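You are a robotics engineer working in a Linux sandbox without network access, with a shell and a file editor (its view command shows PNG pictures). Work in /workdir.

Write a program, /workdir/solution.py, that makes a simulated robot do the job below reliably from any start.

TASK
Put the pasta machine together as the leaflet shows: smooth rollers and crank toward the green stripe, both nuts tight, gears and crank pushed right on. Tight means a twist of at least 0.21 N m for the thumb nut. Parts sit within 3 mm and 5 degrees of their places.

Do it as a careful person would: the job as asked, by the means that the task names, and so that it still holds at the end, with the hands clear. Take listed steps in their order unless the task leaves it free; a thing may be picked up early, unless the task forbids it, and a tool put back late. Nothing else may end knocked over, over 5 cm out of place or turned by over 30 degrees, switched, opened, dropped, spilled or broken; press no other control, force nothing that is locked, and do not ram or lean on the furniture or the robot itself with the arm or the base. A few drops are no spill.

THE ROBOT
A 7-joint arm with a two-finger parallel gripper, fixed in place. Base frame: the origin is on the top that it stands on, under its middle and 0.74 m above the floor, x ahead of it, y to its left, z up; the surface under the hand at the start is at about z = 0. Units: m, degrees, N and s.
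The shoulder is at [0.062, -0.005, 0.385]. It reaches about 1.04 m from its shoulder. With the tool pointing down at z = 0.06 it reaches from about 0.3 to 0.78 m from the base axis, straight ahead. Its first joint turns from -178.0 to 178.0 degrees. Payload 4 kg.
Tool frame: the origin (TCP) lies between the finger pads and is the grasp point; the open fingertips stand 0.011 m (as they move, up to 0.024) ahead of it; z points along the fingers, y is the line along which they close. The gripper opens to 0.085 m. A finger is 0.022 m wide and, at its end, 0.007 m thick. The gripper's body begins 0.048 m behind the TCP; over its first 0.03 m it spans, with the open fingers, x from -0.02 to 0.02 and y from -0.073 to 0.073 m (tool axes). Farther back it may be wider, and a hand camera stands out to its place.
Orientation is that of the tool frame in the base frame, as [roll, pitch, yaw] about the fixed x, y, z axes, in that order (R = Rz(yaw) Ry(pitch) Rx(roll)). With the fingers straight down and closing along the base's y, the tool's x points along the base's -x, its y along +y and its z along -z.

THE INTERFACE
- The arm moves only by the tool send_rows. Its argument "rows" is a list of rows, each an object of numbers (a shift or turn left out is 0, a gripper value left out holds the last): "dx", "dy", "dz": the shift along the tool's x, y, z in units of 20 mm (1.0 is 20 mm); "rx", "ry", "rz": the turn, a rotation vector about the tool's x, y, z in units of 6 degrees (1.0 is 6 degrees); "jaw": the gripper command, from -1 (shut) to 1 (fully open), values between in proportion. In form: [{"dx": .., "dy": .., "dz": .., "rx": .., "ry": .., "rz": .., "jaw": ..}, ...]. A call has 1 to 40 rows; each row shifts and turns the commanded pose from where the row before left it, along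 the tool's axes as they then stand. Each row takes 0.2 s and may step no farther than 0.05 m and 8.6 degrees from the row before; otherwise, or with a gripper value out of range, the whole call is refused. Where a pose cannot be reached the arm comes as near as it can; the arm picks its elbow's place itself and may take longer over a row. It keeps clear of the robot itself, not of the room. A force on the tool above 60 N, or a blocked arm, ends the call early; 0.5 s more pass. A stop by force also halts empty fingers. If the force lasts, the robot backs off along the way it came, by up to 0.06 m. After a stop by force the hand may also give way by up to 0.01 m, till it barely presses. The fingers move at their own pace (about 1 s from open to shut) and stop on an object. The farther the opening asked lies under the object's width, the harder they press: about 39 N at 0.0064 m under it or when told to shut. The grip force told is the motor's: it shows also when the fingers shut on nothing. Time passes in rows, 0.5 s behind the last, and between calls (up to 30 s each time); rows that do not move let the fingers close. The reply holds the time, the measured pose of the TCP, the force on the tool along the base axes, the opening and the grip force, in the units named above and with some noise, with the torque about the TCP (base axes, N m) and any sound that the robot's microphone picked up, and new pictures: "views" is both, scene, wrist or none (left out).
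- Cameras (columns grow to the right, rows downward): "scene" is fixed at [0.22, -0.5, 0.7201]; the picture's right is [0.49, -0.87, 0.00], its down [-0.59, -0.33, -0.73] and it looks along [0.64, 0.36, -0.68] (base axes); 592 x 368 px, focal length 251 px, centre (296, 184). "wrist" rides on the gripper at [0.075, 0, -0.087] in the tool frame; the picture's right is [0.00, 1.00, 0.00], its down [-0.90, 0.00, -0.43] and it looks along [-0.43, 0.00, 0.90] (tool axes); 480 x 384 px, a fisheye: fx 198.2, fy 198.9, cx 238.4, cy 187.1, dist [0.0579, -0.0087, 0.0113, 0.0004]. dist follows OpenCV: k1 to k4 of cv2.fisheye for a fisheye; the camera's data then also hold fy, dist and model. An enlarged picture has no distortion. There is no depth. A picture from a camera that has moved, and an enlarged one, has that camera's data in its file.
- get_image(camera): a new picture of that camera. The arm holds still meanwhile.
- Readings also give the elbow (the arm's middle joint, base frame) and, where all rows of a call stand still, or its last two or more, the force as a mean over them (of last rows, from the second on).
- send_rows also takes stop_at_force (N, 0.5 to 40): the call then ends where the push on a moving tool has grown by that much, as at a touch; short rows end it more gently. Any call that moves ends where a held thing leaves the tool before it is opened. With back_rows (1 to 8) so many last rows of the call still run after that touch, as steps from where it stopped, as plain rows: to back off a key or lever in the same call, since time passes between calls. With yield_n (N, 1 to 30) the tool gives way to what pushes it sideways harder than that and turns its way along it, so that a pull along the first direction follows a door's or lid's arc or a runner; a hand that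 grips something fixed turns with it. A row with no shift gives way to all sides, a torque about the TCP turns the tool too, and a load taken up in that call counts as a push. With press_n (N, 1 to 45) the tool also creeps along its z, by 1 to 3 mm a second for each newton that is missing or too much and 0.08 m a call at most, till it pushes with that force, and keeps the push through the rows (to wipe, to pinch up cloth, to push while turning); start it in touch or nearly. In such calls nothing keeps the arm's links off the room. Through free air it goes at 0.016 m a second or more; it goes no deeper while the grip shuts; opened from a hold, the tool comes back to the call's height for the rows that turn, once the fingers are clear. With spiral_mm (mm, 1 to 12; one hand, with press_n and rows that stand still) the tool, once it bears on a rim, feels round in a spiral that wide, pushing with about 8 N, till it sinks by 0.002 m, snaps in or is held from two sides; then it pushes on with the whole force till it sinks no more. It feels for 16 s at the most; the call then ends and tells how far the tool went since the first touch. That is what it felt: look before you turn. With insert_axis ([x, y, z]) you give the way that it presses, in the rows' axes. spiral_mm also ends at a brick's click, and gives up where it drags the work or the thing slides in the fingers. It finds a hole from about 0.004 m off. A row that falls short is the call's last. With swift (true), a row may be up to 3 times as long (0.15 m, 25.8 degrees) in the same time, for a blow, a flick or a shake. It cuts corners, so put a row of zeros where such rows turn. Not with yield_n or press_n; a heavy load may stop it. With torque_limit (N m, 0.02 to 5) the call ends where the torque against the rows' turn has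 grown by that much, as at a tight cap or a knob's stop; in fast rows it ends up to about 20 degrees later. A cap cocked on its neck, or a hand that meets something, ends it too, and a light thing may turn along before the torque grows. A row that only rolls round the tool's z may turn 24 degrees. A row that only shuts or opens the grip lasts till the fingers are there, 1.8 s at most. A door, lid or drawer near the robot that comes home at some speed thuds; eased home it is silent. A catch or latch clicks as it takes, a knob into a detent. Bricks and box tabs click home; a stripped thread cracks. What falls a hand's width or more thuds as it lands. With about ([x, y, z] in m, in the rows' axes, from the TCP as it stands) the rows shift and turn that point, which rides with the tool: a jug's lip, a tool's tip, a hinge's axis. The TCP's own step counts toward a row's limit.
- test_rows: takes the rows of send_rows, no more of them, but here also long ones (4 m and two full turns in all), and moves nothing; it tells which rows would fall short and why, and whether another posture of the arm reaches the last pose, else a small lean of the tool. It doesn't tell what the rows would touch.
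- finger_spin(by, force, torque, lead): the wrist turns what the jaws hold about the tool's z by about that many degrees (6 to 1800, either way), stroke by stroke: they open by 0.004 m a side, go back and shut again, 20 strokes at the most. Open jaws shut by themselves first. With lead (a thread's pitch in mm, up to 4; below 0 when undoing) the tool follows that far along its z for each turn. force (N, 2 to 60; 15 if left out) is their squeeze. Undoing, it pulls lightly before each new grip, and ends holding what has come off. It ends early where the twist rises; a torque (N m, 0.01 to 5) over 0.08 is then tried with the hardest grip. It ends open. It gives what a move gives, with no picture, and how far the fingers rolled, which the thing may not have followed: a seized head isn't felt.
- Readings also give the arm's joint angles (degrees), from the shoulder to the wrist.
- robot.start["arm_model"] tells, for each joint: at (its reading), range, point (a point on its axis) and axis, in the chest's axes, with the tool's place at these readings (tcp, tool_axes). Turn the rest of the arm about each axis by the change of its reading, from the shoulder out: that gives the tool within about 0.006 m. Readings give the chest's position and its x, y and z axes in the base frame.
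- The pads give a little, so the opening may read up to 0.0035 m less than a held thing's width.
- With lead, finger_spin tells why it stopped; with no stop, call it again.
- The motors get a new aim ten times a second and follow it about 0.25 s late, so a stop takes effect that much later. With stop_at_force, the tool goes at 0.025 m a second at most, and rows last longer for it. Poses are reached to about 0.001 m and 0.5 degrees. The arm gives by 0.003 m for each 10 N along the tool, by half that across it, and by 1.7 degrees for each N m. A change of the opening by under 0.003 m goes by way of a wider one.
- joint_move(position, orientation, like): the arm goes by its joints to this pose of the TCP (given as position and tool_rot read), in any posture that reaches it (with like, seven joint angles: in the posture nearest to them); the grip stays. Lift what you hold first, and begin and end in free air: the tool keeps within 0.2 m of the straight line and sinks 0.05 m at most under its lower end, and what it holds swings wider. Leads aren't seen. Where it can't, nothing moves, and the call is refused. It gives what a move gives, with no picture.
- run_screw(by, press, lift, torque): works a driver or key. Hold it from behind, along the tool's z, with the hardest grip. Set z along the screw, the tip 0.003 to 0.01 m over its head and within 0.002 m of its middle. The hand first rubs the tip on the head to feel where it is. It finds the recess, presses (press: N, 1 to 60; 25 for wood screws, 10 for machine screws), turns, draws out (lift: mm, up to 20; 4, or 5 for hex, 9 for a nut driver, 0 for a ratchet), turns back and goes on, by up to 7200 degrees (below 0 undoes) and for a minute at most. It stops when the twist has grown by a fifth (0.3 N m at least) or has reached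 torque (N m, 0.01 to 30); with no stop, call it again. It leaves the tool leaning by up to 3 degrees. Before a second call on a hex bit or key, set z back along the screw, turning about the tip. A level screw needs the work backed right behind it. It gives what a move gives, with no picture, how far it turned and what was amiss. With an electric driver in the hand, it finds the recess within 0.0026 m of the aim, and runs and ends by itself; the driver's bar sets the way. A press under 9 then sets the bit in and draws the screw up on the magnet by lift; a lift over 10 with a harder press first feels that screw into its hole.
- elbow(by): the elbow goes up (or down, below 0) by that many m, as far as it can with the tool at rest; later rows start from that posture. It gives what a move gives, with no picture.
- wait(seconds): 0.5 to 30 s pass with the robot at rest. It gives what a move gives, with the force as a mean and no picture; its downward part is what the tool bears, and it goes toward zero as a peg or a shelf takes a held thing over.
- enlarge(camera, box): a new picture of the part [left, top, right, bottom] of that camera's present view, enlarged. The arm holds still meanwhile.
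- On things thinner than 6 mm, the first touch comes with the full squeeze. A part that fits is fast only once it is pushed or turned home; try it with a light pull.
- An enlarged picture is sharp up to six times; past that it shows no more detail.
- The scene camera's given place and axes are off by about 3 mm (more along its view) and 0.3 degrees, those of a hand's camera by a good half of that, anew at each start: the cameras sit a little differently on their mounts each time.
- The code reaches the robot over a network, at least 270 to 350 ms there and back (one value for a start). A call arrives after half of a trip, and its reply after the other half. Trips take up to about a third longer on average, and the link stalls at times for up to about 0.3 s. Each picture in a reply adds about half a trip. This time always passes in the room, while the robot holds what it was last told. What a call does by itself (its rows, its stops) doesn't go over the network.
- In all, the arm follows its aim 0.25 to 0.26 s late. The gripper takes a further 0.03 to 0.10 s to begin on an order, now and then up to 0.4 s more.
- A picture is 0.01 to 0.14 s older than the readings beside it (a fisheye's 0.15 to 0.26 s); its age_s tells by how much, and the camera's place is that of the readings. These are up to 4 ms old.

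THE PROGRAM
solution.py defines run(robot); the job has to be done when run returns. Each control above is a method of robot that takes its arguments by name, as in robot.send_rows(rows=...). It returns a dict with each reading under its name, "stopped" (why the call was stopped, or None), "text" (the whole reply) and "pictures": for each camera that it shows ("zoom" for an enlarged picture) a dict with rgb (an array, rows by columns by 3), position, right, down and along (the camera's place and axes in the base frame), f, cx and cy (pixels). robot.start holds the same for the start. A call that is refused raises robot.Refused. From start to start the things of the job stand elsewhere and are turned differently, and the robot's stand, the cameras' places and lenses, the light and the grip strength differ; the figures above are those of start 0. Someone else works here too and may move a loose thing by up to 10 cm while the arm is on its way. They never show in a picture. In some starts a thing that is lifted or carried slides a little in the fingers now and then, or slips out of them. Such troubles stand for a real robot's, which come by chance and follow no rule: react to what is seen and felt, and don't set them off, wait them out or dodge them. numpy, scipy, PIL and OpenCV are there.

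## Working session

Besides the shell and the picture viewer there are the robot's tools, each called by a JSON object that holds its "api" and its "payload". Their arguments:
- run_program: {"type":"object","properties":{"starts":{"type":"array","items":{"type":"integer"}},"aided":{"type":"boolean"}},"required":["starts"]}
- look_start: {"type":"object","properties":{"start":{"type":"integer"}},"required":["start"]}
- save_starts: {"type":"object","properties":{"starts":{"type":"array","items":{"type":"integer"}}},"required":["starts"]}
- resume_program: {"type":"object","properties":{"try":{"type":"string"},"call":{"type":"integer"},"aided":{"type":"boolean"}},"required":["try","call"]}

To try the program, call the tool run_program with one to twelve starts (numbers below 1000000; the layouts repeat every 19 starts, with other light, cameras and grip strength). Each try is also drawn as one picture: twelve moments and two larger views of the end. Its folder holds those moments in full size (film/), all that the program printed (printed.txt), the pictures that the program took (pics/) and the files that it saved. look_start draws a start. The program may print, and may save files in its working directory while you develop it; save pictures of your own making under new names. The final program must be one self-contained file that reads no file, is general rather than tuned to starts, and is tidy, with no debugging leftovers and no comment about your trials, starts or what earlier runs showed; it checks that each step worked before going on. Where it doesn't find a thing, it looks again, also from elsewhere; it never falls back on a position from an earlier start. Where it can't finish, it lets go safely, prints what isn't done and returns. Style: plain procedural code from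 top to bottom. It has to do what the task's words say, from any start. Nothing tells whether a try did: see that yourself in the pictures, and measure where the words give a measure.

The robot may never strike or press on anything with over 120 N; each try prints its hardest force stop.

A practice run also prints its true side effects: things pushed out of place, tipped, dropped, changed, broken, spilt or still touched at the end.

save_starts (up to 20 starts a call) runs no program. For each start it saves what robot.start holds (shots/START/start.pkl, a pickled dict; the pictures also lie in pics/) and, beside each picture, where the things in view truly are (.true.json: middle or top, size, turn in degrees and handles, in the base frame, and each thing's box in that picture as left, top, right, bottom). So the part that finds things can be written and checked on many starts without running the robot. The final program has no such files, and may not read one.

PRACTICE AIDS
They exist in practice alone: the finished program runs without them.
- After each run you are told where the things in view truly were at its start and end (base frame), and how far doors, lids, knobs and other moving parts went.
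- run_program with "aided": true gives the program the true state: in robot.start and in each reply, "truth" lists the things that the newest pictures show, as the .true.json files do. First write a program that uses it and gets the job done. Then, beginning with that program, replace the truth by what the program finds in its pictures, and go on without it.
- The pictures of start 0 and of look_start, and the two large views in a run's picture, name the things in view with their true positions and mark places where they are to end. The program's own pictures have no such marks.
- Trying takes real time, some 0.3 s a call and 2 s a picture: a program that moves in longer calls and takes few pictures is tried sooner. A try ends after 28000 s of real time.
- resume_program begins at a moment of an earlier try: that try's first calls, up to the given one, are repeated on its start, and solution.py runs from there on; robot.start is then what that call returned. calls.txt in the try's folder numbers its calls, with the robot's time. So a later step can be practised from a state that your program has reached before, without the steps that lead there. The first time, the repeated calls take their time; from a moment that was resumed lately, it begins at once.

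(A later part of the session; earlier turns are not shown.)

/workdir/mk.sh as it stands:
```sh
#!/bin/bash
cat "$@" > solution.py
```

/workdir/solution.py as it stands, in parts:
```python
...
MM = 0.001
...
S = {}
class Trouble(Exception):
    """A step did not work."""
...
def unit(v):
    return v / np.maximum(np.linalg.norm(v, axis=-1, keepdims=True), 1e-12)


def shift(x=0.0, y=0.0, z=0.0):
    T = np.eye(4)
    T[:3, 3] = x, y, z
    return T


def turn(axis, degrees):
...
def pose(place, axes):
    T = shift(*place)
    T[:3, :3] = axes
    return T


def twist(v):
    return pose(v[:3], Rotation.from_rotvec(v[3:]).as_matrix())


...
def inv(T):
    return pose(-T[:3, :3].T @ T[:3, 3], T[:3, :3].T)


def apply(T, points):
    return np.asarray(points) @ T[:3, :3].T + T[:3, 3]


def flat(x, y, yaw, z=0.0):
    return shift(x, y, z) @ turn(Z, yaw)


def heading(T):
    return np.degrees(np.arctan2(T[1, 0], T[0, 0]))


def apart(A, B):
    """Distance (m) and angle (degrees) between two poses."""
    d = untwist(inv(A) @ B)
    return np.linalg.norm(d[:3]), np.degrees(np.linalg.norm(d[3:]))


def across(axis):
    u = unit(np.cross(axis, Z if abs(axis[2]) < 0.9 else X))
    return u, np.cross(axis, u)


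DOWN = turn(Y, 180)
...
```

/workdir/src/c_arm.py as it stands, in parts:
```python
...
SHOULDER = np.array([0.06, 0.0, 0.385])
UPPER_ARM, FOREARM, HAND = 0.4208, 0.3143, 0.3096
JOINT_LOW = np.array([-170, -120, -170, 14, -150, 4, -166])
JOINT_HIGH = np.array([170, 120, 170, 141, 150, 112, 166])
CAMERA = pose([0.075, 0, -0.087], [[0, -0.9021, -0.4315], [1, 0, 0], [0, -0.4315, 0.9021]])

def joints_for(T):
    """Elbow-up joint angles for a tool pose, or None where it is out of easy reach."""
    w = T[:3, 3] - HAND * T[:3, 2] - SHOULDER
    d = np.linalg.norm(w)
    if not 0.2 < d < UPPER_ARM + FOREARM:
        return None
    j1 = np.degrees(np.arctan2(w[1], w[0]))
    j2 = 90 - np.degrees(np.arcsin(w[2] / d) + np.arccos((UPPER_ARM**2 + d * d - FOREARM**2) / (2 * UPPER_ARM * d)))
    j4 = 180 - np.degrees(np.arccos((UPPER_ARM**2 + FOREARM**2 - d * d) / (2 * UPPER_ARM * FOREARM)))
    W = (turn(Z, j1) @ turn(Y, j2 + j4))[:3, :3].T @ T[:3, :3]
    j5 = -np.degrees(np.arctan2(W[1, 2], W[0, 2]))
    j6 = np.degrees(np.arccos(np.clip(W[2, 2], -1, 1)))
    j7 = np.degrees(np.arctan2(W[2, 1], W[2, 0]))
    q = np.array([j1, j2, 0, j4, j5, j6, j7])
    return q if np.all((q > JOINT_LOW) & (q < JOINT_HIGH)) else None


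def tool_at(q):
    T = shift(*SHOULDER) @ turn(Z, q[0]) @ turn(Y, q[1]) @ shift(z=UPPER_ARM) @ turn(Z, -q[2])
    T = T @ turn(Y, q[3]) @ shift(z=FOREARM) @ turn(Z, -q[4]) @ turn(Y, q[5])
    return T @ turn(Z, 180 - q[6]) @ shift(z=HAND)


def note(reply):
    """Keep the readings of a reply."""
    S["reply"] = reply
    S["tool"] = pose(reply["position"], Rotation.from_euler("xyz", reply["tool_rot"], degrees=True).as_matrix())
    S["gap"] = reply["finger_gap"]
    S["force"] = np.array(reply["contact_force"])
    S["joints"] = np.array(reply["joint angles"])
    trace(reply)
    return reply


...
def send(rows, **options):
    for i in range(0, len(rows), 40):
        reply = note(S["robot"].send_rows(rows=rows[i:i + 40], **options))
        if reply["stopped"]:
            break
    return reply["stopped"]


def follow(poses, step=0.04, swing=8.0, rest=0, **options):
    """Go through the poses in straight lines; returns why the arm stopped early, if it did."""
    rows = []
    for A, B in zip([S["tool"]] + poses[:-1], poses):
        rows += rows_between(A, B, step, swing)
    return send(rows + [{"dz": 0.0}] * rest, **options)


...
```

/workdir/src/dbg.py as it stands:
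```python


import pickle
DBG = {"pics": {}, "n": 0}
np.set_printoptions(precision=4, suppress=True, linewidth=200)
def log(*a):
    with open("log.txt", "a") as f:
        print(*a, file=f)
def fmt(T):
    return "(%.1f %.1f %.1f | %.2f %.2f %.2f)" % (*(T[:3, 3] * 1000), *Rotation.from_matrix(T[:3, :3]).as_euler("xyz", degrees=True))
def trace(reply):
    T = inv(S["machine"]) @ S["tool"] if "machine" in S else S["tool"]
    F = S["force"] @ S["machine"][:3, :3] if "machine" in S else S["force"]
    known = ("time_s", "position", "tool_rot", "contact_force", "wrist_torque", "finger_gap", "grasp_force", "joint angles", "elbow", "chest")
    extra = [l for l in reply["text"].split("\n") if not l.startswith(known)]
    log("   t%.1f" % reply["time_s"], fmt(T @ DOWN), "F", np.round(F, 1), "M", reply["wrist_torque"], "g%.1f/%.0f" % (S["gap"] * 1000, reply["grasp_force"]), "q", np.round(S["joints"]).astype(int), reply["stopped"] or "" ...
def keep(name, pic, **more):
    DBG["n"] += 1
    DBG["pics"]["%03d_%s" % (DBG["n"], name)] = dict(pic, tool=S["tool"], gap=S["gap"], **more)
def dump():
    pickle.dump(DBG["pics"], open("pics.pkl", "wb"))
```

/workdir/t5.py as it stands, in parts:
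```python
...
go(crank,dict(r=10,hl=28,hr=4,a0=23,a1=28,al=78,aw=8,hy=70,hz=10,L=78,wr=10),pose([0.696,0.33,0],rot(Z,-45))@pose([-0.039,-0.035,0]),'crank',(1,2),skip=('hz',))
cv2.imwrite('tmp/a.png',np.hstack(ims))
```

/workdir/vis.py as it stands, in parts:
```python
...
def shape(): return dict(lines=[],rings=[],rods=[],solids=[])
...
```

```bash
cd /workdir; head -8 runs/006_start7/log.txt | cut -c1-200; cat > t7.py <<'E'
exec(open('src/a_geo.py').read())
import pickle
P=pickle.load(open('runs/006_start7/pics.pkl','rb')); print(list(P))
def rect(p,O,ex,ey,xr,yr,res=0.0005):
    A=np.stack([p['right'],p['down'],p['along']],1); Xs,Ys=np.meshgrid(np.arange(xr[0],xr[1],res),np.arange(yr[0],yr[1],res))
    W=(O+Xs[...,None]*ex+Ys[...,None]*ey-p['position'])@A
    im=cv2.remap(p['rgb'][...,::-1].copy(),(p['cx']+p['f']*W[...,0]/W[...,2]-.5).astype('f'),(p['cy']+p['f']*W[...,1]/W[...,2]-.5).astype('f'),cv2.INTER_CUBIC)
    im=np.uint8(255*(im/255.)**0.55)
    for x in np.arange(np.ceil(xr[0]*50),xr[1]*50):
        k=min(int(round((x/50-xr[0])/res)),im.shape[1]-1); im[::5,k]=(0,255,255); cv2.putText(im,'%d'%(x*20),(k+2,12),0,0.4,(255,0,0))
    for y in np.arange(np.ceil(yr[0]*50),yr[1]*50):
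        k=min(int(round((y/50-yr[0])/res)),im.shape[0]-1); im[k,::5]=(0,255,255); cv2.putText(im,'%d'%(y*20),(2,k-2),0,0.4,(255,0,0))
    return im
ims=[]
for n,p in P.items():
    T=p['tool']
    if 'side' in n: ims.append(rect(p,T[:3,3],T[:3,0],T[:3,2],(-0.1,0.13),(-0.22,0.04)))
    elif len(ims)<5 and p['gap']>0.01: ims.append(rect(p,T[:3,3],T[:3,1],T[:3,2],(-0.09,0.09),(-0.22,0.04)))
cv2.imwrite('tmp/a.png',np.hstack(ims))
E
python3 t7.py
```

```text
   t0.0 (510.9 -186.4 275.9 | -0.00 -0.10 0.00) F [-0.6  0.1  0.8] M [0.02, 0.01, 0.0] g85.0/0 q [  -1   34   35   90  -21   62 -139] 
   t1.7 (510.5 -186.1 400.4 | -0.10 -0.10 0.00) F [ 0.3 -0.2  0.3] M [-0.04, -0.01, 0.01] g85.0/0 q [   0   27   38   76  -17   82 -143]  joints allow a turn about the tool's z of: [60.0, -360.0]
   t17.2 (441.8 -143.9 323.7 | -24.70 -0.00 -31.80) F [ 1.  -0.2  0.7] M [0.02, -0.01, -0.01] g85.0/0 q [ -6  26  -3  95  24  73 142] 
[ -4.3866  25.3699   0.      95.2749  22.8119  72.6861 143.0828] (np.float64(1.4946834900704541e-16), np.float64(2.579384820265535e-14))
   t19.1 (441.5 -144.0 323.6 | -24.70 -0.00 -31.90) F [-0.7  0.9 -0.2] M [0.01, 0.01, 0.01] g24.0/0 q [ -6  26  -3  95  24  73 142]  mean force: [-0.23, 0.11, -0.03] joints allow a turn about the tool
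   t20.6 (441.5 -144.0 323.6 | -24.70 -0.00 -31.90) F [ 0.   0.3 -0.3] M [0.01, -0.03, 0.03] g24.0/0 q [ -6  26  -3  95  24  73 142]  mean force: [-0.13, 0.11, 0.05] joints allow a turn about the tool
   t31.0 (441.4 -144.1 323.8 | 24.50 0.10 148.40) F [0.6 0.5 0.3] M [-0.01, 0.01, 0.03] g24.0/0 q [ -3  25   2  96  22  72 -36] 
[ -4.3866  25.3699   0.      95.2749  22.8119  72.6861 -36.9172] (np.float64(1.4220500840710912e-16), np.float64(1.9023879650062652e-14))
['001_side', '002_side2', '003_front', '004_front', '005_front', '006_front', '007_back', '008_back', '009_back', '010_back']
```

View /workdir/tmp/a.png

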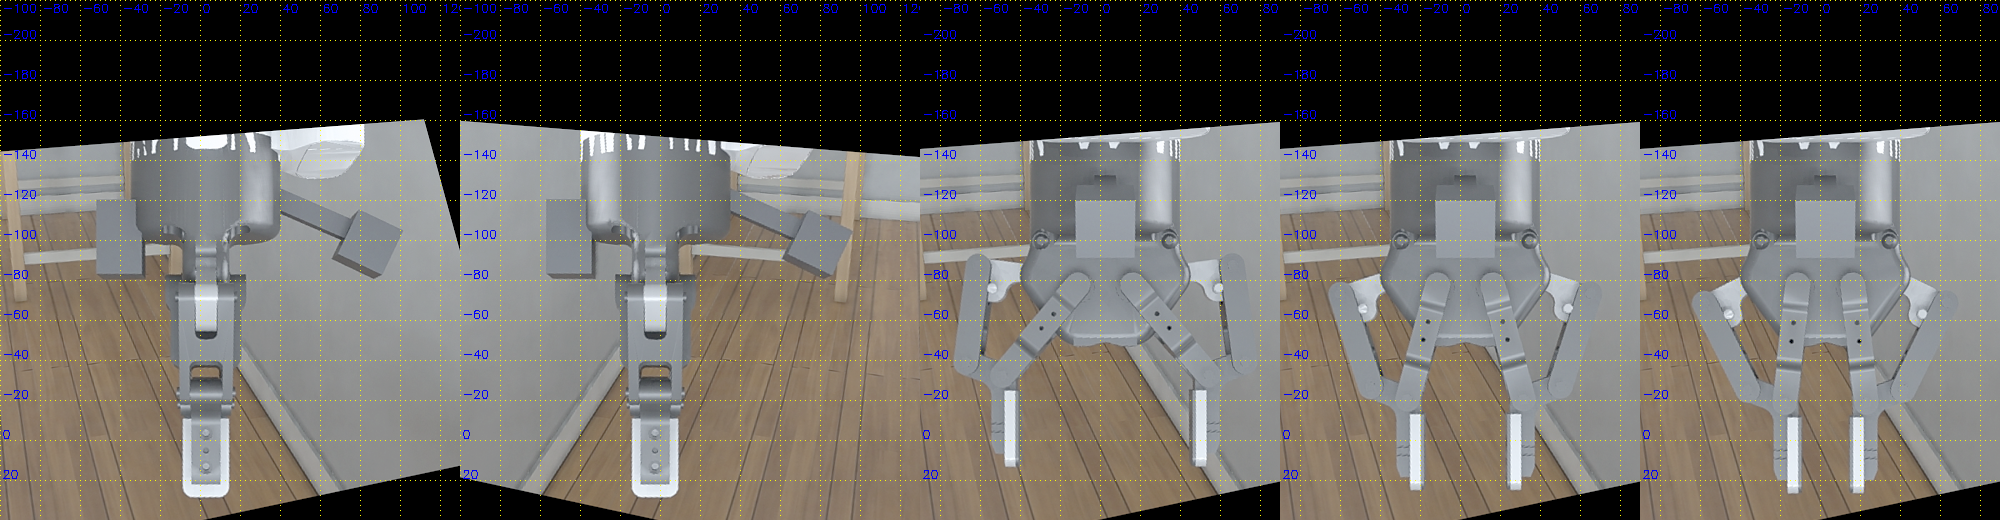

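```bash
cd /workdir
cat > src/b_shapes.py <<'E'


# ---------------------------------------------------------------- shapes of the parts (written in mm)
# A shape has edges to look for (lines, rings, the sides of rods), convex solids that hide them
# and boxes that the hand keeps clear of. A part lies on its z = 0.

def new_shape():
    return {"lines": [], "rings": [], "rods": [], "solids": [], "boxes": []}


def add_lines(shape, corners, closed=True):
    corners = np.array(corners, float) * MM
    for i in range(len(corners) - (0 if closed else 1)):
        shape["lines"].append((corners[i], corners[(i + 1) % len(corners)]))


def add_ring(shape, middle, axis, radius):
    shape["rings"].append((np.array(middle) * MM, axis, radius * MM))


def add_prism(shape, profile, x):
    for end in x:
        add_lines(shape, [(end, y, z) for y, z in profile])
    for y, z in profile:
        add_lines(shape, [(x[0], y, z), (x[1], y, z)], False)


def box(x, y, z):
    return np.sort(np.array([x, y, z], float), axis=1).T * MM


def box_solid(corners):
    return np.vstack([np.eye(3), -np.eye(3)]), np.r_[corners[1], -corners[0]]


def add_block(shape, x, y, z, edges=True):
    shape["boxes"].append(box(x, y, z))
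    shape["solids"].append(box_solid(box(x, y, z)))
    if edges:
        add_prism(shape, [(y[0], z[0]), (y[1], z[0]), (y[1], z[1]), (y[0], z[1])], x)


def add_rod(shape, a, b, radius, rims=(True, True)):
    axis = unit(np.array(b, float) - a)
    for end, rim in zip((a, b), rims):
        if rim:
            add_ring(shape, end, axis, radius)
    a, b, radius = np.array(a) * MM, np.array(b) * MM, radius * MM
    shape["rods"].append((a, b, radius))
    u, v = across(axis)
    angles = np.arange(12) * np.pi / 6
    normals = np.outer(np.cos(angles), u) + np.outer(np.sin(angles), v)
    shape["solids"].append((np.vstack([normals, axis, -axis]), np.r_[normals @ a + 0.966 * radius, axis @ b, -axis @ a]))
    width = radius * (1 - np.abs(axis))
    shape["boxes"].append(np.array([np.minimum(a, b) - width, np.maximum(a, b) + width]))


def base_shape():
    shape = new_shape()
    add_block(shape, (-106.5, 106.5), (-74.5, 74.5), (0, 10), False)
    add_lines(shape, [(-106.5, -74.5, 10), (106.5, -74.5, 10), (106.5, 74.5, 10), (-106.5, 74.5, 10)])
    add_lines(shape, [(-60, -62.5, 10.2), (60, -62.5, 10.2), (60, -73, 10.2), (-60, -73, 10.2)])
    for side in (-1, 1):
        add_rod(shape, (80 * side, 0, 10), (80 * side, 0, 169), 4, (False, True))
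    return shape


def frame_shape():
    shape = new_shape()
    profile = [(-62, 5), (-62, 124)]
    for y in (-47, -22, 22, 47):
        profile += [(y - 6.8, 124), (y - 4.55, 119), (y - 4.55, 101), (y + 4.55, 101), (y + 4.55, 119), (y + 6.8, 124)]
    add_prism(shape, profile + [(62, 124), (62, 5)], (-8, 8))
    add_ring(shape, (0, 0, 124), Z, 4.55)
    add_block(shape, (-14, 14), (-62, 62), (0, 4))
    add_block(shape, (-8, 8), (-62, 62), (0, 101), False)
    for y in ((-62, -51.6), (-42.4, -26.6), (-17.4, 17.4), (26.6, 42.4), (51.6, 62)):
        add_block(shape, (-8, 8), y, (101, 124), False)
    return shape


def chute_shape():
    shape = new_shape()
    add_prism(shape, [(-55, 0), (-55, 4), (-6, 42), (-6, 62), (6, 62), (6, 42), (55, 4), (55, 0)], (-64, 64))
    add_block(shape, (-64, 64), (-6, 6), (0, 62), False)
    slope = unit(np.array([0, 38, 49]))
    depth = slope @ [0, 55, 4]
    shape["solids"].append((np.array([slope, slope * [1, -1, 1], X, -X, -Z]), np.array([depth, depth, 64, 64, 0]) * MM))
    shape["boxes"] += [box((-64, 64), (-y, y), (0, z)) for y, z in ((55, 17), (38, 30), (22, 42))]
    return shape


def roller_shape():
    shape = new_shape()
    add_rod(shape, (-71, 0, 12), (71, 0, 12), 12)
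    for side in (-1, 1):
        add_rod(shape, (71 * side, 0, 12), (108 * side, 0, 12), 4, (False, True))
    return shape


def bar_shape():
    shape = new_shape()
    add_block(shape, (-8, 8), (-62, 62), (13.5, 22.5))
    add_ring(shape, (0, 0, 22.5), Z, 4.85)
    for y in (-47, -22, 22, 47):
        add_block(shape, (-8, 8), (y - 3.8, y + 3.8), (0, 13.5))
    return shape


def tie_shape():
    shape = new_shape()
    add_block(shape, (-94, 94), (-9, 9), (0, 10))
    for side in (-1, 1):
        add_ring(shape, (80 * side, 0, 10), Z, 4.8)
    return shape


def disc_shape(radius, bore):
    shape = new_shape()
    add_rod(shape, (0, 0, 0), (0, 0, 14), radius)
    add_ring(shape, (0, 0, 0), Z, bore)
    add_ring(shape, (0, 0, 14), Z, bore)
    return shape


def crank_shape():
    shape = new_shape()
    add_rod(shape, (0, 0, 10), (28, 0, 10), 10)
    add_block(shape, (23, 28), (8, 78), (3.5, 16.5))
    add_rod(shape, (28, 70, 10), (78, 70, 10), 10)
    return shape


def leaflet_shape():
    shape = new_shape()
    add_lines(shape, [(-190, 0, 2), (190, 0, 2), (190, 150, 270), (-190, 150, 270)])
    shape["boxes"] += [box((-195, 195), (0.52 * z - 5, 230), (z, z + 36)) for z in range(0, 288, 36)]
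    return shape


SHAPES = {"base": base_shape(), "frame": frame_shape(), "chute": chute_shape(), "smooth": roller_shape(),
          "grooved": roller_shape(), "bar": bar_shape(), "tie": tie_shape(), "nut": disc_shape(13.7, 4.3),
          "gear": disc_shape(11.8, 4.1), "crank": crank_shape(), "leaflet": leaflet_shape()}


def fingertip(gap):
    """How far the fingertips stand ahead of the tool's origin."""
    return 0.011 + 0.057 * (np.sqrt(1 - ((gap / 2 - 0.0053) / 0.057) ** 2) - 0.76)


def finger_boxes(gap):
    tip, half = fingertip(gap) / MM, gap / 2 / MM
    boxes = []
    for side in (-1, 1):
        boxes += [box((-11, 11), (side * half, side * (half + 7)), (tip - 38, tip)),
                  box((-8, 8), (side * half, side * (half + 14)), (tip - 40, tip - 6)),
                  box((-15, 15), (side * half, side * (half + 31)), (tip - 62, tip - 38)),
                  box((-20, 20), (side * min(half, 15), side * min(half + 42, 75)), (-52, tip - 60))]
    return boxes


def hand_boxes(gap):
    wide = min(58 + gap / 3 / MM, 75)
    return finger_boxes(gap) + [box((-20, 20), (-wide, wide), (-98, -48)), box((-40, 40), (-44, 44), (-150, -96)),
                                box((-57, -33), (-35, 35), (-123, -83)), box((62, 99), (-15, 15), (-118, -81)),
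                                box((30, 88), (-47, 47), (-200, -128)), box((-48, 48), (-48, 48), (-360, -150))]


def placed(T, boxes):
    """Boxes as middles, axes and half sizes in the base frame."""
    boxes = np.array(boxes)
    return apply(T, boxes.mean(1)), np.tile(T[:3, :3].T, (len(boxes), 1, 1)), (boxes[:, 1] - boxes[:, 0]) / 2


def joined(groups):
    return tuple(np.concatenate(items) for items in zip(*groups))


def clearance(first, second):
    """The least gap between two sets of placed boxes (by separating axes); below 0 they overlap."""
    reach = np.linalg.norm(first[2], axis=1)[:, None] + np.linalg.norm(second[2], axis=1)
    i, j = np.nonzero(np.linalg.norm(first[0][:, None] - second[0], axis=2) < reach + 0.04)
    if not len(i):
        return 0.04
    a, b = first[1][i], second[1][j]
    mixed = np.cross(a[:, :, None], b[:, None]).reshape(-1, 9, 3)
    axes = np.concatenate([a, b, unit(mixed + 1e-9 * a[:, :1])], axis=1)
    gaps = np.abs(np.einsum("nkd,nd->nk", axes, first[0][i] - second[0][j]))
    gaps -= np.einsum("nke,ne->nk", np.abs(axes @ a.transpose(0, 2, 1)), first[2][i])
    gaps -= np.einsum("nke,ne->nk", np.abs(axes @ b.transpose(0, 2, 1)), second[2][j])
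    return min(gaps.max(1).min(), 0.04)
E
cat > src/d_travel.py <<'E'


# ---------------------------------------------------------------- moving among the things

TABLE = box((-1500, 1500), (-1500, 1500), (-100, 0))
STAND = [box((-150, 130), (-135, 185), (0, 105)), box((0, 120), (-60, 60), (0, 450))]


def obstacles(without=()):
    groups = [placed(np.eye(4), [TABLE] + STAND)]
    for part in S["parts"]:
        if part is not S["held"] and not any(part is other for other in without):
            groups.append(placed(part["pose"], SHAPES[part["kind"]]["boxes"]))
    return joined(groups)


def moving_boxes(T, gap, with_load=True):
    groups = [placed(T, hand_boxes(gap))]
    if with_load and S["held"]:
        groups.append(placed(T @ S["grip"], SHAPES[S["held"]["kind"]]["boxes"]))
    return joined(groups)


def lifted(T, height):
    """The pose raised, and drawn in toward the shoulder where the arm would be too short."""
    T = shift(z=height) @ T
    w = T[:3, 3] - HAND * T[:3, 2] - SHOULDER
    out = np.hypot(w[0], w[1])
    excess = out - np.sqrt(max(0.722**2 - w[2] ** 2, 0.01))
    return shift(*(-w[:2] / out * excess)) @ T if height > 0 and excess > 0 else T


def route(A, B, gap):
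    """Poses from A to B, along the joints' own way and as low as is safely clear of everything."""
    qa, qb = joints_for(A, 5), joints_for(B, 5)
    if qa is None or qb is None:
        return None
    world = obstacles()
    n = int(np.clip(max(np.abs(qa - qb).max() / 7, apart(A, B)[0] / 0.025), 2, 60))
    level = [tool_at(qa + (qb - qa) * k / n) for k in range(n + 1)]
    ends = min(clearance(moving_boxes(T, gap), world) for T in (A, B))
    best = None
    for rise in np.arange(0, 0.36, 0.025):
        top = min(A[2, 3], B[2, 3]) + rise
        path = [lifted(T, max(top - T[2, 3], 0)) for T in level]
        if any(joints_for(T, 5) is None for T in path):
            continue
        room = min(clearance(moving_boxes(T, gap), world) for T in path)
        if best is None or room > best[0] + 0.002:
            best = room, path
        if room >= 0.022 or (room >= ends - 0.001 > 0.008 and apart(A, B)[0] < 0.05):
            break
    if best is None or best[0] < min(0.008, ends - 0.001):
        return None
    return [T for T in best[1] if apart(T, A)[0] + apart(T, A)[1] > 1e-4] + [B]


def tidy_elbow():
    """Bring the elbow back over the arm where it has wandered aside."""
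    q = joints_for(S["tool"], 5)
    if q is None or np.abs(q - S["joints"]).max() < 20:
        return
    T = S["tool"]
    if clearance(moving_boxes(T, S["gap"]), obstacles()) < 0.035:
        return
    try:
        note(S["robot"].joint_move(position=T[:3, 3].tolist(), like=q.tolist(),
                                   orientation=Rotation.from_matrix(T[:3, :3]).as_euler("xyz", degrees=True).tolist()))
    except S["robot"].Refused:
        note(S["robot"].elbow(by=0.3))


def travel(T):
    """Go to a pose over everything that is in the way."""
    for attempt in range(3):
        tidy_elbow()
        path = route(S["tool"], T, max(S["gap"], 0.012))
        if path is None:
            raise Trouble("no clear way for the hand")
        stopped = follow(path, step=0.035, swing=7.5, rest=1)
        if stopped:
            raise Trouble("the hand was stopped on its way: " + stopped)
        distance, angle = apart(S["tool"], T)
        if distance < 0.004 and angle < 2:
            return
    raise Trouble("the hand did not get there")


def settle(T, within=0.0003):
    """Work off the small error that is left after a move."""
    for attempt in range(3):
        distance, angle = apart(S["tool"], T)
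        if distance < within and angle < 0.2:
            return
        follow([T], rest=1)
E
python3 - <<'E'
s=open('/workdir/src/c_arm.py').read()
s=s.replace('def joints_for(T):\n    """Elbow-up joint angles for a tool pose, or None where it is out of easy reach."""','def joints_for(T, slack=0):\n    """Elbow-up joint angles for a tool pose, or None where it is out of easy reach."""')
s=s.replace("np.all((q > JOINT_LOW) & (q < JOINT_HIGH))","np.all((q > JOINT_LOW - slack) & (q < JOINT_HIGH + slack))")
s=s.replace("[-170, -120, -170, 14, -150, 4, -166]","[-168, -120, -170, 16, -120, 10, -163]").replace("[170, 120, 170, 141, 150, 112, 166]","[168, 120, 170, 139, 120, 110, 163]")
open('/workdir/src/c_arm.py','w').write(s)
E
cat > src/e_see.py <<'E'


# ---------------------------------------------------------------- pictures, and fitting shapes to their edges

def view_of(picture):
    axes = Rotation.from_matrix(np.stack([picture["right"], picture["down"], picture["along"]], 1)).as_matrix()
    tones = cv2.GaussianBlur(np.sqrt(picture["rgb"].astype(np.float32) + 4) * 10, (0, 0), 0.7)
    return {"told": pose(picture["position"], axes), "f": np.array([picture["f"], picture.get("fy", picture["f"])]),
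            "middle": np.array([picture["cx"], picture["cy"]]) - 0.5, "dist": picture.get("dist"),
            "rgb": picture["rgb"], "tones": tones, "gap": S["gap"]}


def camera_of(view):
    return view["told"] @ twist(S["mount"])


def tool_of(view):
    return view["told"] @ inv(CAMERA)


def project(view, points):
    """Pixels of points given in the camera's own axes."""
    if view["dist"] is None:
        return view["f"] * points[..., :2] / np.maximum(points[..., 2:], 1e-3) + view["middle"]
    off = np.linalg.norm(points[..., :2], axis=-1, keepdims=True) + 1e-9
    angle = np.arctan2(off, points[..., 2:])
    bent = angle * (1 + sum(k * angle ** (2 * i + 2) for i, k in enumerate(view["dist"])))
    return view["f"] * points[..., :2] * bent / off + view["middle"]


def inside(view, pixels, border=3):
    height, width = view["rgb"].shape[:2]
    return np.all((pixels > border) & (pixels < np.array([width, height]) - 1 - border), axis=-1)


def sample(image, pixels):
    pixels = pixels.astype(np.float32)
    return cv2.remap(image, pixels[..., 0], pixels[..., 1], cv2.INTER_LINEAR, borderMode=cv2.BORDER_REPLICATE)


def photograph(points, name="zoom"):
    """An enlarged picture from the hand's camera that takes in the given points."""
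    pixels = project(S["lens"], apply(inv(S["tool"] @ CAMERA), points))
    low, high = np.clip(pixels.min(0), 20, [400, 320]), np.clip(pixels.max(0), 60, [460, 364])
    middle, half = (low + high) / 2, np.maximum((high - low) / 2 + 4, [38, 30])
    frame = np.clip(np.r_[middle - half, middle + half], 0, [480, 384, 480, 384])
    picture = S["robot"].enlarge(camera="wrist", box=[int(v) for v in frame])["pictures"]["zoom"]
    keep(name, picture)
    return view_of(picture)


def corners_of(shape, T, margin=0.0):
    boxes = np.array(shape["boxes"]) + np.array([[-margin], [margin]])
    pick = np.indices((2, 2, 2)).reshape(3, -1).T
    return apply(T, boxes[:, pick, np.arange(3)].reshape(-1, 3))


def outline(shape, eye, step):
    """Points along a shape's edges as seen from the eye, and the edges' directions there."""
    lines = list(shape["lines"])
    for a, b, radius in shape["rods"]:
        axis = unit(b - a)
        out = eye - a - axis * ((eye - a) @ axis)
        sine = radius / max(np.linalg.norm(out), radius * 1.01)
        for side in (-1, 1):
            offset = radius * (unit(out) * sine + side * np.cross(axis, unit(out)) * np.sqrt(1 - sine**2))
            lines.append((a + offset, b + offset))
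    points, directions = [], []
    for a, b in lines:
        n = max(1, int(np.linalg.norm(b - a) / step))
        points.append(a + np.outer((np.arange(n) + 0.5) / n, b - a))
        directions.append(np.tile(unit(b - a), (n, 1)))
    for middle, axis, radius in shape["rings"]:
        u, v = across(axis)
        angles = np.linspace(0, 2 * np.pi, max(24, int(9 * radius / step)), endpoint=False)
        points.append(middle + radius * (np.outer(np.cos(angles), u) + np.outer(np.sin(angles), v)))
        directions.append(np.outer(-np.sin(angles), u) + np.outer(np.cos(angles), v))
    return np.vstack(points), np.vstack(directions)


def hidden(points, eye, solids, shrink=0.0003):
    result = np.zeros(len(points), bool)
    for normals, offsets in solids:
        rate = (eye - points) @ normals.T
        t = (offsets - shrink - points @ normals.T) / np.where(np.abs(rate) < 1e-12, 1e-12, rate)
        enter, leave = np.where(rate < 0, t, 0).max(1), np.where(rate >= 0, t, 1).min(1)
        result |= np.maximum(enter, 0) < np.minimum(leave, 1)
    return result


def behind_hand(view, points):
    to_tool = inv(tool_of(view))
    solids = [box_solid(b) for b in finger_boxes(view["gap"]) + [box((-20, 20), (-70, 70), (-90, -48))]]
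    return hidden(apply(to_tool, points), apply(to_tool, camera_of(view)[:3, 3]), solids, -0.001)


def visible_edges(shape, T, view, others=(), step=0.002):
    """The points of a shape's edges that a view shows, in the shape's axes, with their directions."""
    eye = camera_of(view)[:3, 3]
    points, directions = outline(shape, apply(inv(T), eye), step)
    world = apply(T, points)
    seen = inside(view, project(view, apply(inv(camera_of(view)), world)))
    seen &= ~hidden(points, apply(inv(T), eye), shape["solids"]) & ~behind_hand(view, world)
    for other in others:
        back = inv(other["pose"])
        seen &= ~hidden(apply(back, world), apply(back, eye), SHAPES[other["kind"]]["solids"])
    return points[seen], directions[seen]


def pixels_and_normals(view, T, points, directions):
    to_camera = inv(camera_of(view)) @ T
    pixels = project(view, apply(to_camera, points))
    along = unit(project(view, apply(to_camera, points + directions * 1e-4)) - pixels)
    return pixels, along[:, ::-1] * [1, -1]


def nearest_edges(view, pixels, normals, reach):
    """For each pixel, how far along its normal the likeliest edge lies, and how strong that is."""
    steps = np.arange(-np.ceil(reach) - 1.5, np.ceil(reach) + 1.6, 0.5)
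    line = pixels[:, None] + steps[:, None] * normals[:, None]
    along = normals[:, None, ::-1] * [1, -1]
    profile = sum(sample(view["tones"], line + k * along) for k in (-1.5, 0, 1.5)) / 3
    slope = np.linalg.norm(profile[:, 2:] - profile[:, :-2], axis=2)
    before, here, after, steps = slope[:, :-2], slope[:, 1:-1], slope[:, 2:], steps[2:-2]
    score = np.where((here >= before) & (here >= after), np.sqrt(here) * np.exp(-(steps / reach) ** 2), 0)
    at = np.arange(len(score)), score.argmax(1)
    bend = np.minimum(before[at] - 2 * here[at] + after[at], -1e-6)
    return steps[at[1]] + 0.25 * np.clip((before[at] - after[at]) / bend, -1, 1), np.where(score[at] > 0, here[at], 0)


ON_TABLE = np.eye(6)[[0, 1, 5]]


def fit(shape, T, views, free=ON_TABLE, others=(), reaches=(8, 5, 3, 2, 2), calibrate=False):
    """Move a shape along the free twists till its edges lie on those in the views.

    Returns the pose and the share of its edges that were found.
    """
    spread = np.where(np.abs(free[:, :3]).max(1) > 0.5, 0.01, 0.15)
    if calibrate:
        spread = np.r_[spread, [0.0015] * 3, [0.003] * 3]
    gone = np.r_[np.zeros(len(free)), S["mount"] if calibrate else []]
    share = 0.0
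    for reach in reaches:
        slopes, misses, strengths = [], [], []
        for view in views:
            points, directions = visible_edges(shape, T, view, others)
            if len(points) < 4:
                continue
            pixels, normals = pixels_and_normals(view, T, points, directions)
            miss, strength = nearest_edges(view, pixels, normals, reach)
            to_camera = inv(camera_of(view)) @ T
            moved = [to_camera @ twist(way * 1e-5) for way in free]
            if calibrate:
                moved += [twist(-way * 1e-5) @ to_camera for way in np.eye(6)]
            slopes.append(np.stack([((project(view, apply(M, points)) - pixels) * normals).sum(1) / 1e-5 for M in moved], 1))
            misses.append(miss)
            strengths.append(strength)
        if not slopes:
            return T, 0.0
        J, miss, strength = np.vstack(slopes), np.concatenate(misses), np.concatenate(strengths)
        x = np.zeros(len(spread))
        for _ in range(6):
            weight = np.clip((strength - 2) / 8, 0, 1) / (1 + ((miss - J @ x) / (reach / 4)) ** 2) / (reach / 2) ** 2
            x = np.linalg.solve(J.T @ (J * weight[:, None]) + np.diag(spread**-2.0), J.T @ (weight * miss) - gone / spread**2)
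        gone = gone + x
        T = T @ twist(x[:len(free)] @ free)
        if calibrate:
            S["mount"] = gone[-6:]
        share = np.mean((np.abs(miss - J @ x) < 1.3) & (strength > 4))
    return T, share


def look_from(target, distance, lowest=0.0, heading_near=None, slant=25):
    """A clear, reachable tool pose whose camera looks down on the target, best one first."""
    world = obstacles()
    toward_robot = np.degrees(np.arctan2(SHOULDER[1] - target[1], SHOULDER[0] - target[0]))
    now = joints_for(S["tool"], 12)
    options = []
    for lean in (0, 12, -12, 24, -24, 36):
        outward = turn(Z, toward_robot) @ turn(Y, lean) @ turn(Z, -toward_robot)
        for back in sorted({0, lean / 2, lean}, key=abs):
            if abs(back) > slant:
                continue
            eye = target + apply(turn(Z, toward_robot) @ turn(Y, back), Z * distance)
            for yaw in range(0, 360, 15):
                T = outward @ turn(Z, yaw) @ DOWN
                T[:3, 3] = eye - T[:3, :3] @ CAMERA[:3, 3]
                sight = unit(apply(inv(T @ CAMERA), target))
                q = joints_for(T)
                if q is None or T[2, 3] < lowest or abs(sight[0]) > 0.35 or not -0.5 < sight[1] < -0.15:
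                    continue
                if heading_near is None:
                    swing = abs(q[6] - (0 if now is None else now[6])) / 12
                else:
                    swing = abs((heading(T) - heading_near + 180) % 360 - 180) / 2
                options.append((abs(lean) / 2 + abs(back) + swing, T))
    for cost, T in sorted(options, key=lambda option: option[0]):
        if clearance(moving_boxes(T, S["gap"]), world) > 0.022:
            return T
    return None
E
cat > src/f_machine.py <<'E'


# ---------------------------------------------------------------- finding the machine's base

def green_stripes(view, camera):
    """Poses that the base would have for each green strip in a view, the likeliest first."""
    x, y = np.meshgrid(np.arange(0.15, 0.95, 0.002), np.arange(-0.65, 0.65, 0.002))
    points = apply(inv(camera), np.stack([x, y, np.full_like(x, 0.01)], -1))
    pixels = project(view, points)
    top = sample(view["rgb"], pixels).astype(np.float32) + 8
    seen = inside(view, pixels) & (points[..., 2] > 0.1)
    green = np.log(top[..., 1] / np.maximum(top[..., 0], top[..., 2])) * seen
    mask = cv2.morphologyEx((green > 0.12).astype(np.uint8), cv2.MORPH_CLOSE, np.ones((15, 15), np.uint8))
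    count, labels = cv2.connectedComponents(mask)
    found = []
    for label in range(1, count):
        spots = np.c_[x[labels == label], y[labels == label]]
        if len(spots) < 40:
            continue
        sizes, axes = np.linalg.eigh(np.cov(spots.T))
        width, length = np.sqrt(12 * np.abs(sizes))
        if width > 0.035 or not 0.07 < length < 0.16:
            continue
        sides = []
        for flip in (0, 180):
            T = flat(*spots.mean(0), np.degrees(np.arctan2(axes[1, 1], axes[0, 1])) + flip) @ shift(y=0.068)
            plate = apply(T, [(a, b, 0.01) for a in np.linspace(-0.06, 0.06, 7) for b in np.linspace(-0.04, 0.04, 7)])
            sides.append((np.median(sample(view["rgb"], project(view, apply(inv(camera), plate))[None])[..., 0]), flip, T))
        found.append((abs(length - 0.12), min(sides)[2]))
    return [T for error, T in sorted(found, key=lambda item: item[0])]


def slide_to_edges(shape, T, views, ranges, free=ON_TABLE, others=(), blur=2.0):
    """Try a grid of small moves and return the pose whose edges lie on the most contrast."""
    grid = np.stack(np.meshgrid(*ranges, indexing="ij"), -1).reshape(-1, len(ranges))
    ways = grid @ free
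    spins = Rotation.from_rotvec(ways[:, 3:]).as_matrix()
    score = np.zeros(len(grid))
    for view in views:
        points, directions = visible_edges(shape, T, view, others, 0.003)
        if len(points) < 4:
            continue
        every = max(1, len(points) // 200)
        points, directions = points[::every], directions[::every]
        normals = pixels_and_normals(view, T, points, directions)[1]
        moved = np.einsum("gij,nj->gni", spins, points) + ways[:, None, :3]
        pixels = project(view, apply(inv(camera_of(view)) @ T, moved))
        doubled = np.stack([normals[:, 0] ** 2 - normals[:, 1] ** 2, 2 * normals[:, 0] * normals[:, 1]], 1)
        score += (sample(cv2.GaussianBlur(edge_field(view["tones"]), (0, 0), blur), pixels) * doubled).sum(2).mean(1)
    return T @ twist(ways[score.argmax()])


def edge_field(tones):
    """Each pixel's edge as a vector at twice the angle of its normal; strong edges all count alike."""
    gx, gy = cv2.Sobel(tones, cv2.CV_32F, 1, 0) / 8, cv2.Sobel(tones, cv2.CV_32F, 0, 1) / 8
    xx, yy, xy = (gx * gx).sum(2), (gy * gy).sum(2), (gx * gy).sum(2)
    return np.stack([xx - yy, 2 * xy], -1) / (xx + yy + 25)[..., None]


def span(half, step):
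    return np.arange(-round(half / step), round(half / step) + 1) * step


def find_base():
    """Find the base by its stripe, then fit it and the camera's mounting to views from all round."""
    shape = SHAPES["base"]
    follow([lifted(S["tool"], max(0.38 - S["tool"][2, 3], 0))])
    for spot in ((0.5, 0), (0.45, 0.3), (0.45, -0.3), (0.65, 0)):
        T = look_from(np.r_[spot, 0], 0.46, 0.35)
        if T is None:
            continue
        travel(T)
        wide = S["robot"].get_image(camera="wrist")["pictures"]["wrist"]
        keep("wide", wide)
        guesses = green_stripes(view_of(wide), camera_of(view_of(wide)))
        scene = view_of(S["robot"].start["pictures"]["scene"])
        for guess in (guesses[:2] + green_stripes(scene, scene["told"])[:1]):
            T = look_from(guess[:3, 3], 0.42, 0.3)
            if T is None:
                continue
            travel(T)
            view = photograph(corners_of(shape, guess, 0.03), "base")
            guess = (green_stripes(view, camera_of(view)) + [guess])[0]
            guess = slide_to_edges(shape, guess, [view], (span(0.012, 0.002), span(0.008, 0.002), span(0.07, 0.014)))
            guess, share = fit(shape, guess, [view])
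            log("base guess", fmt(guess), share)
            if share > 0.5:
                return guess
    raise Trouble("the base with its green stripe was not found")


def calibrate(guess):
    shape = SHAPES["base"]
    views = []
    start = heading(S["tool"]) - S["joints"][6]
    order = (-140, -50, 45, 135) if S["joints"][6] < 0 else (135, 45, -50, -140)
    for swing, height in zip(order, (0.34, 0.34, 0.34, 0.34)):
        T = look_from(guess[:3, 3], height, 0.22, start + swing)
        if T is None:
            continue
        travel(T)
        send([{"dz": 0.0}] * 2)
        views.append(photograph(apply(guess, [(x, y, 0.01) for x in (-0.11, 0.11) for y in (-0.08, 0.08)]), "cal"))
        for side in (-1, 1):
            views.append(photograph(apply(guess, [(0.08 * side, 0, 0.165)]), "caltip"))
    T, share = fit(shape, guess, views, reaches=(16, 10, 6, 4, 3, 2, 2), calibrate=True)
    log("cal", fmt(T), share, S["mount"][:3] * 1000, np.degrees(S["mount"][3:]))
    return T
E
cat > e4.py <<'E'
def run(robot):
    S.update(robot=robot, parts=[], held=None, mount=np.zeros(6)); note(robot.start)
    S["lens"]=view_of(robot.start["pictures"]["wrist"])
    try:
        g=find_base()
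        S["parts"].append({"kind":"base","pose":g})
        S["parts"].append({"kind":"leaflet","pose":g@shift(y=0.19)})
        M=calibrate(g); S["machine"]=M
        spots=[(x,-0.16) for x in (-0.42,-0.14,0.14,0.42)]+[(x,0.12) for x in (0.42,0.14,-0.14,-0.42)]
        for x,y in spots:
            c=apply(M,(x,y,0)); out=np.hypot(c[0]-0.06,c[1])
            aim=c.copy()
            if out<0.3: aim[:2]=SHOULDER[:2]+(c[:2]-SHOULDER[:2])*0.3/out
            T=look_from(aim,0.42,0.3)
            if T is None: log('no view',x,y); continue
            travel(T)
            photograph(apply(M,[(x+a,y+b,0) for a in (-0.17,0,0.17) for b in (-0.17,0,0.17) if a*b==0]),"survey")
    except Trouble as e:
        log("TROUBLE",e); print(e)
    DBG["pics"]["info"]={"mount":S["mount"],"machine":S.get("machine"),"truth":robot.start.get("truth")}
    dump()
E
./mk.sh src/[a-f]_*.py src/dbg.py e4.py; python3 - <<'E'
exec(open('/workdir/solution.py').read())
import pickle
S.update(gap=0.085,mount=np.zeros(6),parts=[],held=None)
for i in range(19):
    s=pickle.load(open(f'/workdir/shots/{i}/start.pkl','rb')); M,yaw,_=pickle.load(open(f'/workdir/tmp/lay{i}.pkl','rb'))
    print(i,np.round(M,3),round(yaw),[[(np.round(T[:2,3],3).tolist(),round(heading(T))) for T in green_stripes(view_of(p),view_of(p)['told'])] for p in s['pictures'].values()], joints_for(pose(s['position'],DOWN[:3,:3]),5) is not None)
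E
```

```text
0 [ 0.477 -0.094] 135 [[], [([0.47, -0.094], 135)]] True
1 [0.468 0.091] 45 [[([0.47, 0.094], 45)], [([0.471, 0.099], 45)]] True
2 [0.542 0.086] 45 [[], [([0.54, 0.095], 45)]] False
3 [ 0.543 -0.097] 135 [[], [([0.542, -0.096], 135)]] True
4 [ 0.541 -0.089] 135 [[], [([0.542, -0.096], 135)]] False
5 [0.542 0.092] 45 [[], [([0.54, 0.095], 46)]] True
6 [ 0.551 -0.101] 135 [[([0.547, -0.098], 135)], []] True
7 [ 0.537 -0.089] 135 [[], [([0.542, -0.095], 135)]] True
8 [ 0.551 -0.11 ] 135 [[], []] True
9 [0.417 0.317] -180 [[], [([0.447, 0.315], -180)]] True
10 [0.546 0.174] 45 [[([0.545, 0.174], 45)], [([0.541, 0.166], 45)]] True
11 [0.541 0.09 ] 46 [[], []] True
12 [0.533 0.092] 45 [[([0.535, 0.094], 45)], [([0.541, 0.095], 45)]] False
13 [0.47  0.121] 180 [[([0.461, 0.121], 180)], [([0.45, 0.115], 180)]] True
14 [ 0.546 -0.096] 135 [[([0.544, -0.095], 135)], []] True
15 [ 0.525 -0.062] 135 [[], [([0.51, -0.06], 135)]] False
16 [ 0.546 -0.103] 135 [[([0.541, -0.101], 134)], []] True
17 [0.536 0.097] 45 [[], [([0.537, 0.096], 45)]] True
18 [0.543 0.091] 45 [[([0.541, 0.092], 45)], [([0.54, 0.094], 45)]] False
```

```bash
cd /workdir; python3 - <<'E'
s=open('src/d_travel.py').read()
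a=s.index('def tidy_elbow'); b=s.index('def travel')
s=s[:a]+'''def swing_to(T):
    """Go to a pose by the joints, in the elbow-up posture; both ends must be well clear."""
    angles = Rotation.from_matrix(T[:3, :3]).as_euler("xyz", degrees=True)
    try:
        note(S["robot"].joint_move(position=T[:3, 3].tolist(), orientation=angles.tolist(), like=joints_for(T, 8).tolist()))
    except S["robot"].Refused as refusal:
        log("refused", refusal)
        return False
    return True


def tidy_elbow():
    """Bring the elbow back over the arm where it has wandered aside."""
    q = joints_for(S["tool"], 5)
    if q is not None and np.abs(q - S["joints"]).max() > 25:
        if clearance(moving_boxes(S["tool"], S["gap"]), obstacles()) > 0.035:
            swing_to(S["tool"])


'''+s[b:]
open('src/d_travel.py','w').write(s)
s=open('src/f_machine.py').read()
s=s.replace('''max(0.38 - S["tool"][2, 3], 0))])''','''max(0.41 - S["tool"][2, 3], 0))])''')
s=s.replace('''        T = look_from(np.r_[spot, 0], 0.46, 0.35)
        if T is None:
            continue
        travel(T)
''','''        T = look_from(np.r_[spot, 0], 0.48, 0.38)
        if T is None or not swing_to(T):
            continue
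''').replace("green > 0.12","green > 0.08").replace("look_from(guess[:3, 3], 0.42, 0.3)","look_from(guess[:3, 3], 0.44, 0.33)")
open('src/f_machine.py','w').write(s)
E
./mk.sh src/[a-f]_*.py src/dbg.py e4.py
```

```text
(no output)
```

{"api": "run_program", "payload": {"starts": [2,13,6], "aided": true}}

```text
start 2: the program ran to its end; ended at 97 s after 45 calls; force stops 0; side effects: none; picture: runs/007_start2/film.png
truly, at the start (base frame, m): side frame middle [0.354, 0.046, 0.062], turned 38.0 degrees; bearing bar middle [0.311, 0.005, 0.011], turned 38.0 degrees; side frame middle [0.612, 0.26, 0.062], turned 34.0 degrees; bearing bar middle [0.641, 0.349, 0.011], turned 67.0 degrees; pasta chute middle [0.286, -0.161, 0.031], turned -153.0 degrees; smooth roller middle [0.494, -0.214, 0.012], turned -40.0 degrees; roller gear middle [0.518, -0.073, 0.007], turned 50.0 degrees; smooth roller middle [0.409, -0.208, 0.012], turned -43.0 degrees; roller gear middle [0.638, -0.107, 0.007], turned 55.0 degrees; grooved roller middle [0.885, 0.175, 0.012], turned -43.0 degrees; roller gear middle [0.656, -0.047, 0.007], turned 53.0 degrees; grooved roller middle [0.83, 0.25, 0.012], turned -64.0 degrees; roller gear middle [0.742, 0.099, 0.007], turned -104.0 degrees; tie bar middle [0.645, -0.001, 0.005], turned 45.0 degrees; roller crank middle [0.769, 0.357, 0.01], turned 41.0 degrees; thumb nut middle [0.458, -0.045, 0.007], turned 60.0 degrees
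truly, at the end (base frame, m): side frame middle [0.354, 0.046, 0.062], turned 38.0 degrees; bearing bar middle [0.311, 0.005, 0.011], turned 38.0 degrees; side frame middle [0.612, 0.26, 0.062], turned 34.0 degrees; bearing bar middle [0.641, 0.349, 0.011], turned 67.0 degrees; pasta chute middle [0.286, -0.161, 0.031], turned -153.0 degrees; smooth roller middle [0.494, -0.214, 0.012], turned -40.0 degrees; roller gear middle [0.518, -0.073, 0.007], turned 50.0 degrees; smooth roller middle [0.409, -0.208, 0.012], turned -43.0 degrees; roller gear middle [0.638, -0.107, 0.007], turned 55.0 degrees; grooved roller middle [0.885, 0.175, 0.012], turned -43.0 degrees; roller gear middle [0.656, -0.047, 0.007], turned 53.0 degrees; grooved roller middle [0.83, 0.25, 0.012], turned -64.0 degrees; roller gear middle [0.742, 0.099, 0.007], turned -104.0 degrees; tie bar middle [0.645, -0.001, 0.005], turned 45.0 degrees; roller crank middle [0.769, 0.357, 0.01], turned 41.0 degrees; thumb nut middle [0.458, -0.045, 0.007], turned 60.0 degrees

start 13: the program ran to its end; ended at 64 s after 36 calls; force stops 0; side effects: none; picture: runs/007_start13/film.png
truly, at the start (base frame, m): side frame middle [0.624, 0.069, 0.062], turned -178.0 degrees; bearing bar middle [0.707, 0.15, 0.011], turned 176.0 degrees; side frame middle [0.271, 0.082, 0.062], turned -178.0 degrees; bearing bar middle [0.501, -0.033, 0.011], turned 113.0 degrees; pasta chute middle [0.806, -0.028, 0.031], turned -57.0 degrees; smooth roller middle [0.753, 0.311, 0.012], turned 94.0 degrees; roller gear middle [0.522, 0.314, 0.007], turned 170.0 degrees; smooth roller middle [0.716, 0.25, 0.012], turned 92.0 degrees; roller gear middle [0.588, 0.299, 0.007], turned -177.0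 degrees; grooved roller middle [0.133, 0.306, 0.012], turned 90.0 degrees; roller gear middle [0.442, 0.277, 0.007], turned -179.0 degrees; grooved roller middle [0.19, 0.245, 0.012], turned 92.0 degrees; roller gear middle [0.357, 0.288, 0.007], turned 176.0 degrees; tie bar middle [0.467, 0.233, 0.005], turned 178.0 degrees; roller crank middle [0.182, 0.1, 0.01], turned 179.0 degrees; thumb nut middle [0.621, 0.17, 0.007], turned 99.0 degrees
truly, at the end (base frame, m): side frame middle [0.624, 0.069, 0.062], turned -178.0 degrees; bearing bar middle [0.707, 0.15, 0.011], turned 176.0 degrees; side frame middle [0.271, 0.082, 0.062], turned -178.0 degrees; bearing bar middle [0.501, -0.033, 0.011], turned 113.0 degrees; pasta chute middle [0.806, -0.028, 0.031], turned -57.0 degrees; smooth roller middle [0.753, 0.311, 0.012], turned 94.0 degrees; roller gear middle [0.522, 0.314, 0.007], turned 170.0 degrees; smooth roller middle [0.716, 0.25, 0.012], turned 92.0 degrees; roller gear middle [0.588, 0.299, 0.007], turned -177.0 degrees; grooved roller middle [0.133, 0.306, 0.012], turned 90.0 degrees; roller gear middle [0.442, 0.277, 0.007], turned -179.0 degrees; grooved roller middle [0.19, 0.245, 0.012], turned 92.0 degrees; roller gear middle [0.357, 0.288, 0.007], turned 176.0 degrees; tie bar middle [0.467, 0.233, 0.005], turned 178.0 degrees; roller crank middle [0.182, 0.1, 0.01], turned 179.0 degrees; thumb nut middle [0.621, 0.17, 0.007], turned 99.0 degrees
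the hand did not get there

start 6: the program ran to its end; ended at 75 s after 45 calls; force stops 0; side effects: none; picture: runs/007_start6/film.png
truly, at the start (base frame, m): side frame middle [0.665, -0.274, 0.062], turned 125.0 degrees; bearing bar middle [0.791, -0.298, 0.011], turned 51.0 degrees; side frame middle [0.342, -0.056, 0.062], turned 155.0 degrees; bearing bar middle [0.353, 0.083, 0.011], turned 111.0 degrees; pasta chute middle [0.72, -0.451, 0.031], turned -44.0 degrees; smooth roller middle [0.884, -0.186, 0.012], turned 47.0 degrees; roller gear middle [0.725, -0.006, 0.007], turned 86.0 degrees; smooth roller middle [0.847, -0.241, 0.012], turned 49.0 degrees; roller gear middle [0.697, 0.048, 0.007], turned 25.0 degrees; grooved roller middle [0.488, 0.265, 0.012], turned 39.0 degrees; roller gear middle [0.651, 0.091, 0.007], turned 64.0 degrees; grooved roller middle [0.43, 0.194, 0.012], turned 40.0 degrees; roller gear middle [0.583, 0.127, 0.007], turned 36.0 degrees; tie bar middle [0.608, -0.005, 0.005], turned 130.0 degrees; roller crank middle [0.206, 0.039, 0.01], turned 102.0 degrees; thumb nut middle [0.665, -0.191, 0.007], turned -157.0 degrees
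truly, at the end (base frame, m): side frame middle [0.665, -0.274, 0.062], turned 125.0 degrees; bearing bar middle [0.791, -0.298, 0.011], turned 51.0 degrees; side frame middle [0.342, -0.056, 0.062], turned 155.0 degrees; bearing bar middle [0.353, 0.083, 0.011], turned 111.0 degrees; pasta chute middle [0.72, -0.451, 0.031], turned -44.0 degrees; smooth roller middle [0.884, -0.186, 0.012], turned 47.0 degrees; roller gear middle [0.725, -0.006, 0.007], turned 86.0 degrees; smooth roller middle [0.847, -0.241, 0.012], turned 49.0 degrees; roller gear middle [0.697, 0.048, 0.007], turned 25.0 degrees; grooved roller middle [0.488, 0.265, 0.012], turned 39.0 degrees; roller gear middle [0.651, 0.091, 0.007], turned 64.0 degrees; grooved roller middle [0.43, 0.194, 0.012], turned 40.0 degrees; roller gear middle [0.583, 0.127, 0.007], turned 36.0 degrees; tie bar middle [0.608, -0.005, 0.005], turned 130.0 degrees; roller crank middle [0.206, 0.039, 0.01], turned 102.0 degrees; thumb nut middle [0.665, -0.191, 0.007], turned -157.0 degrees
```

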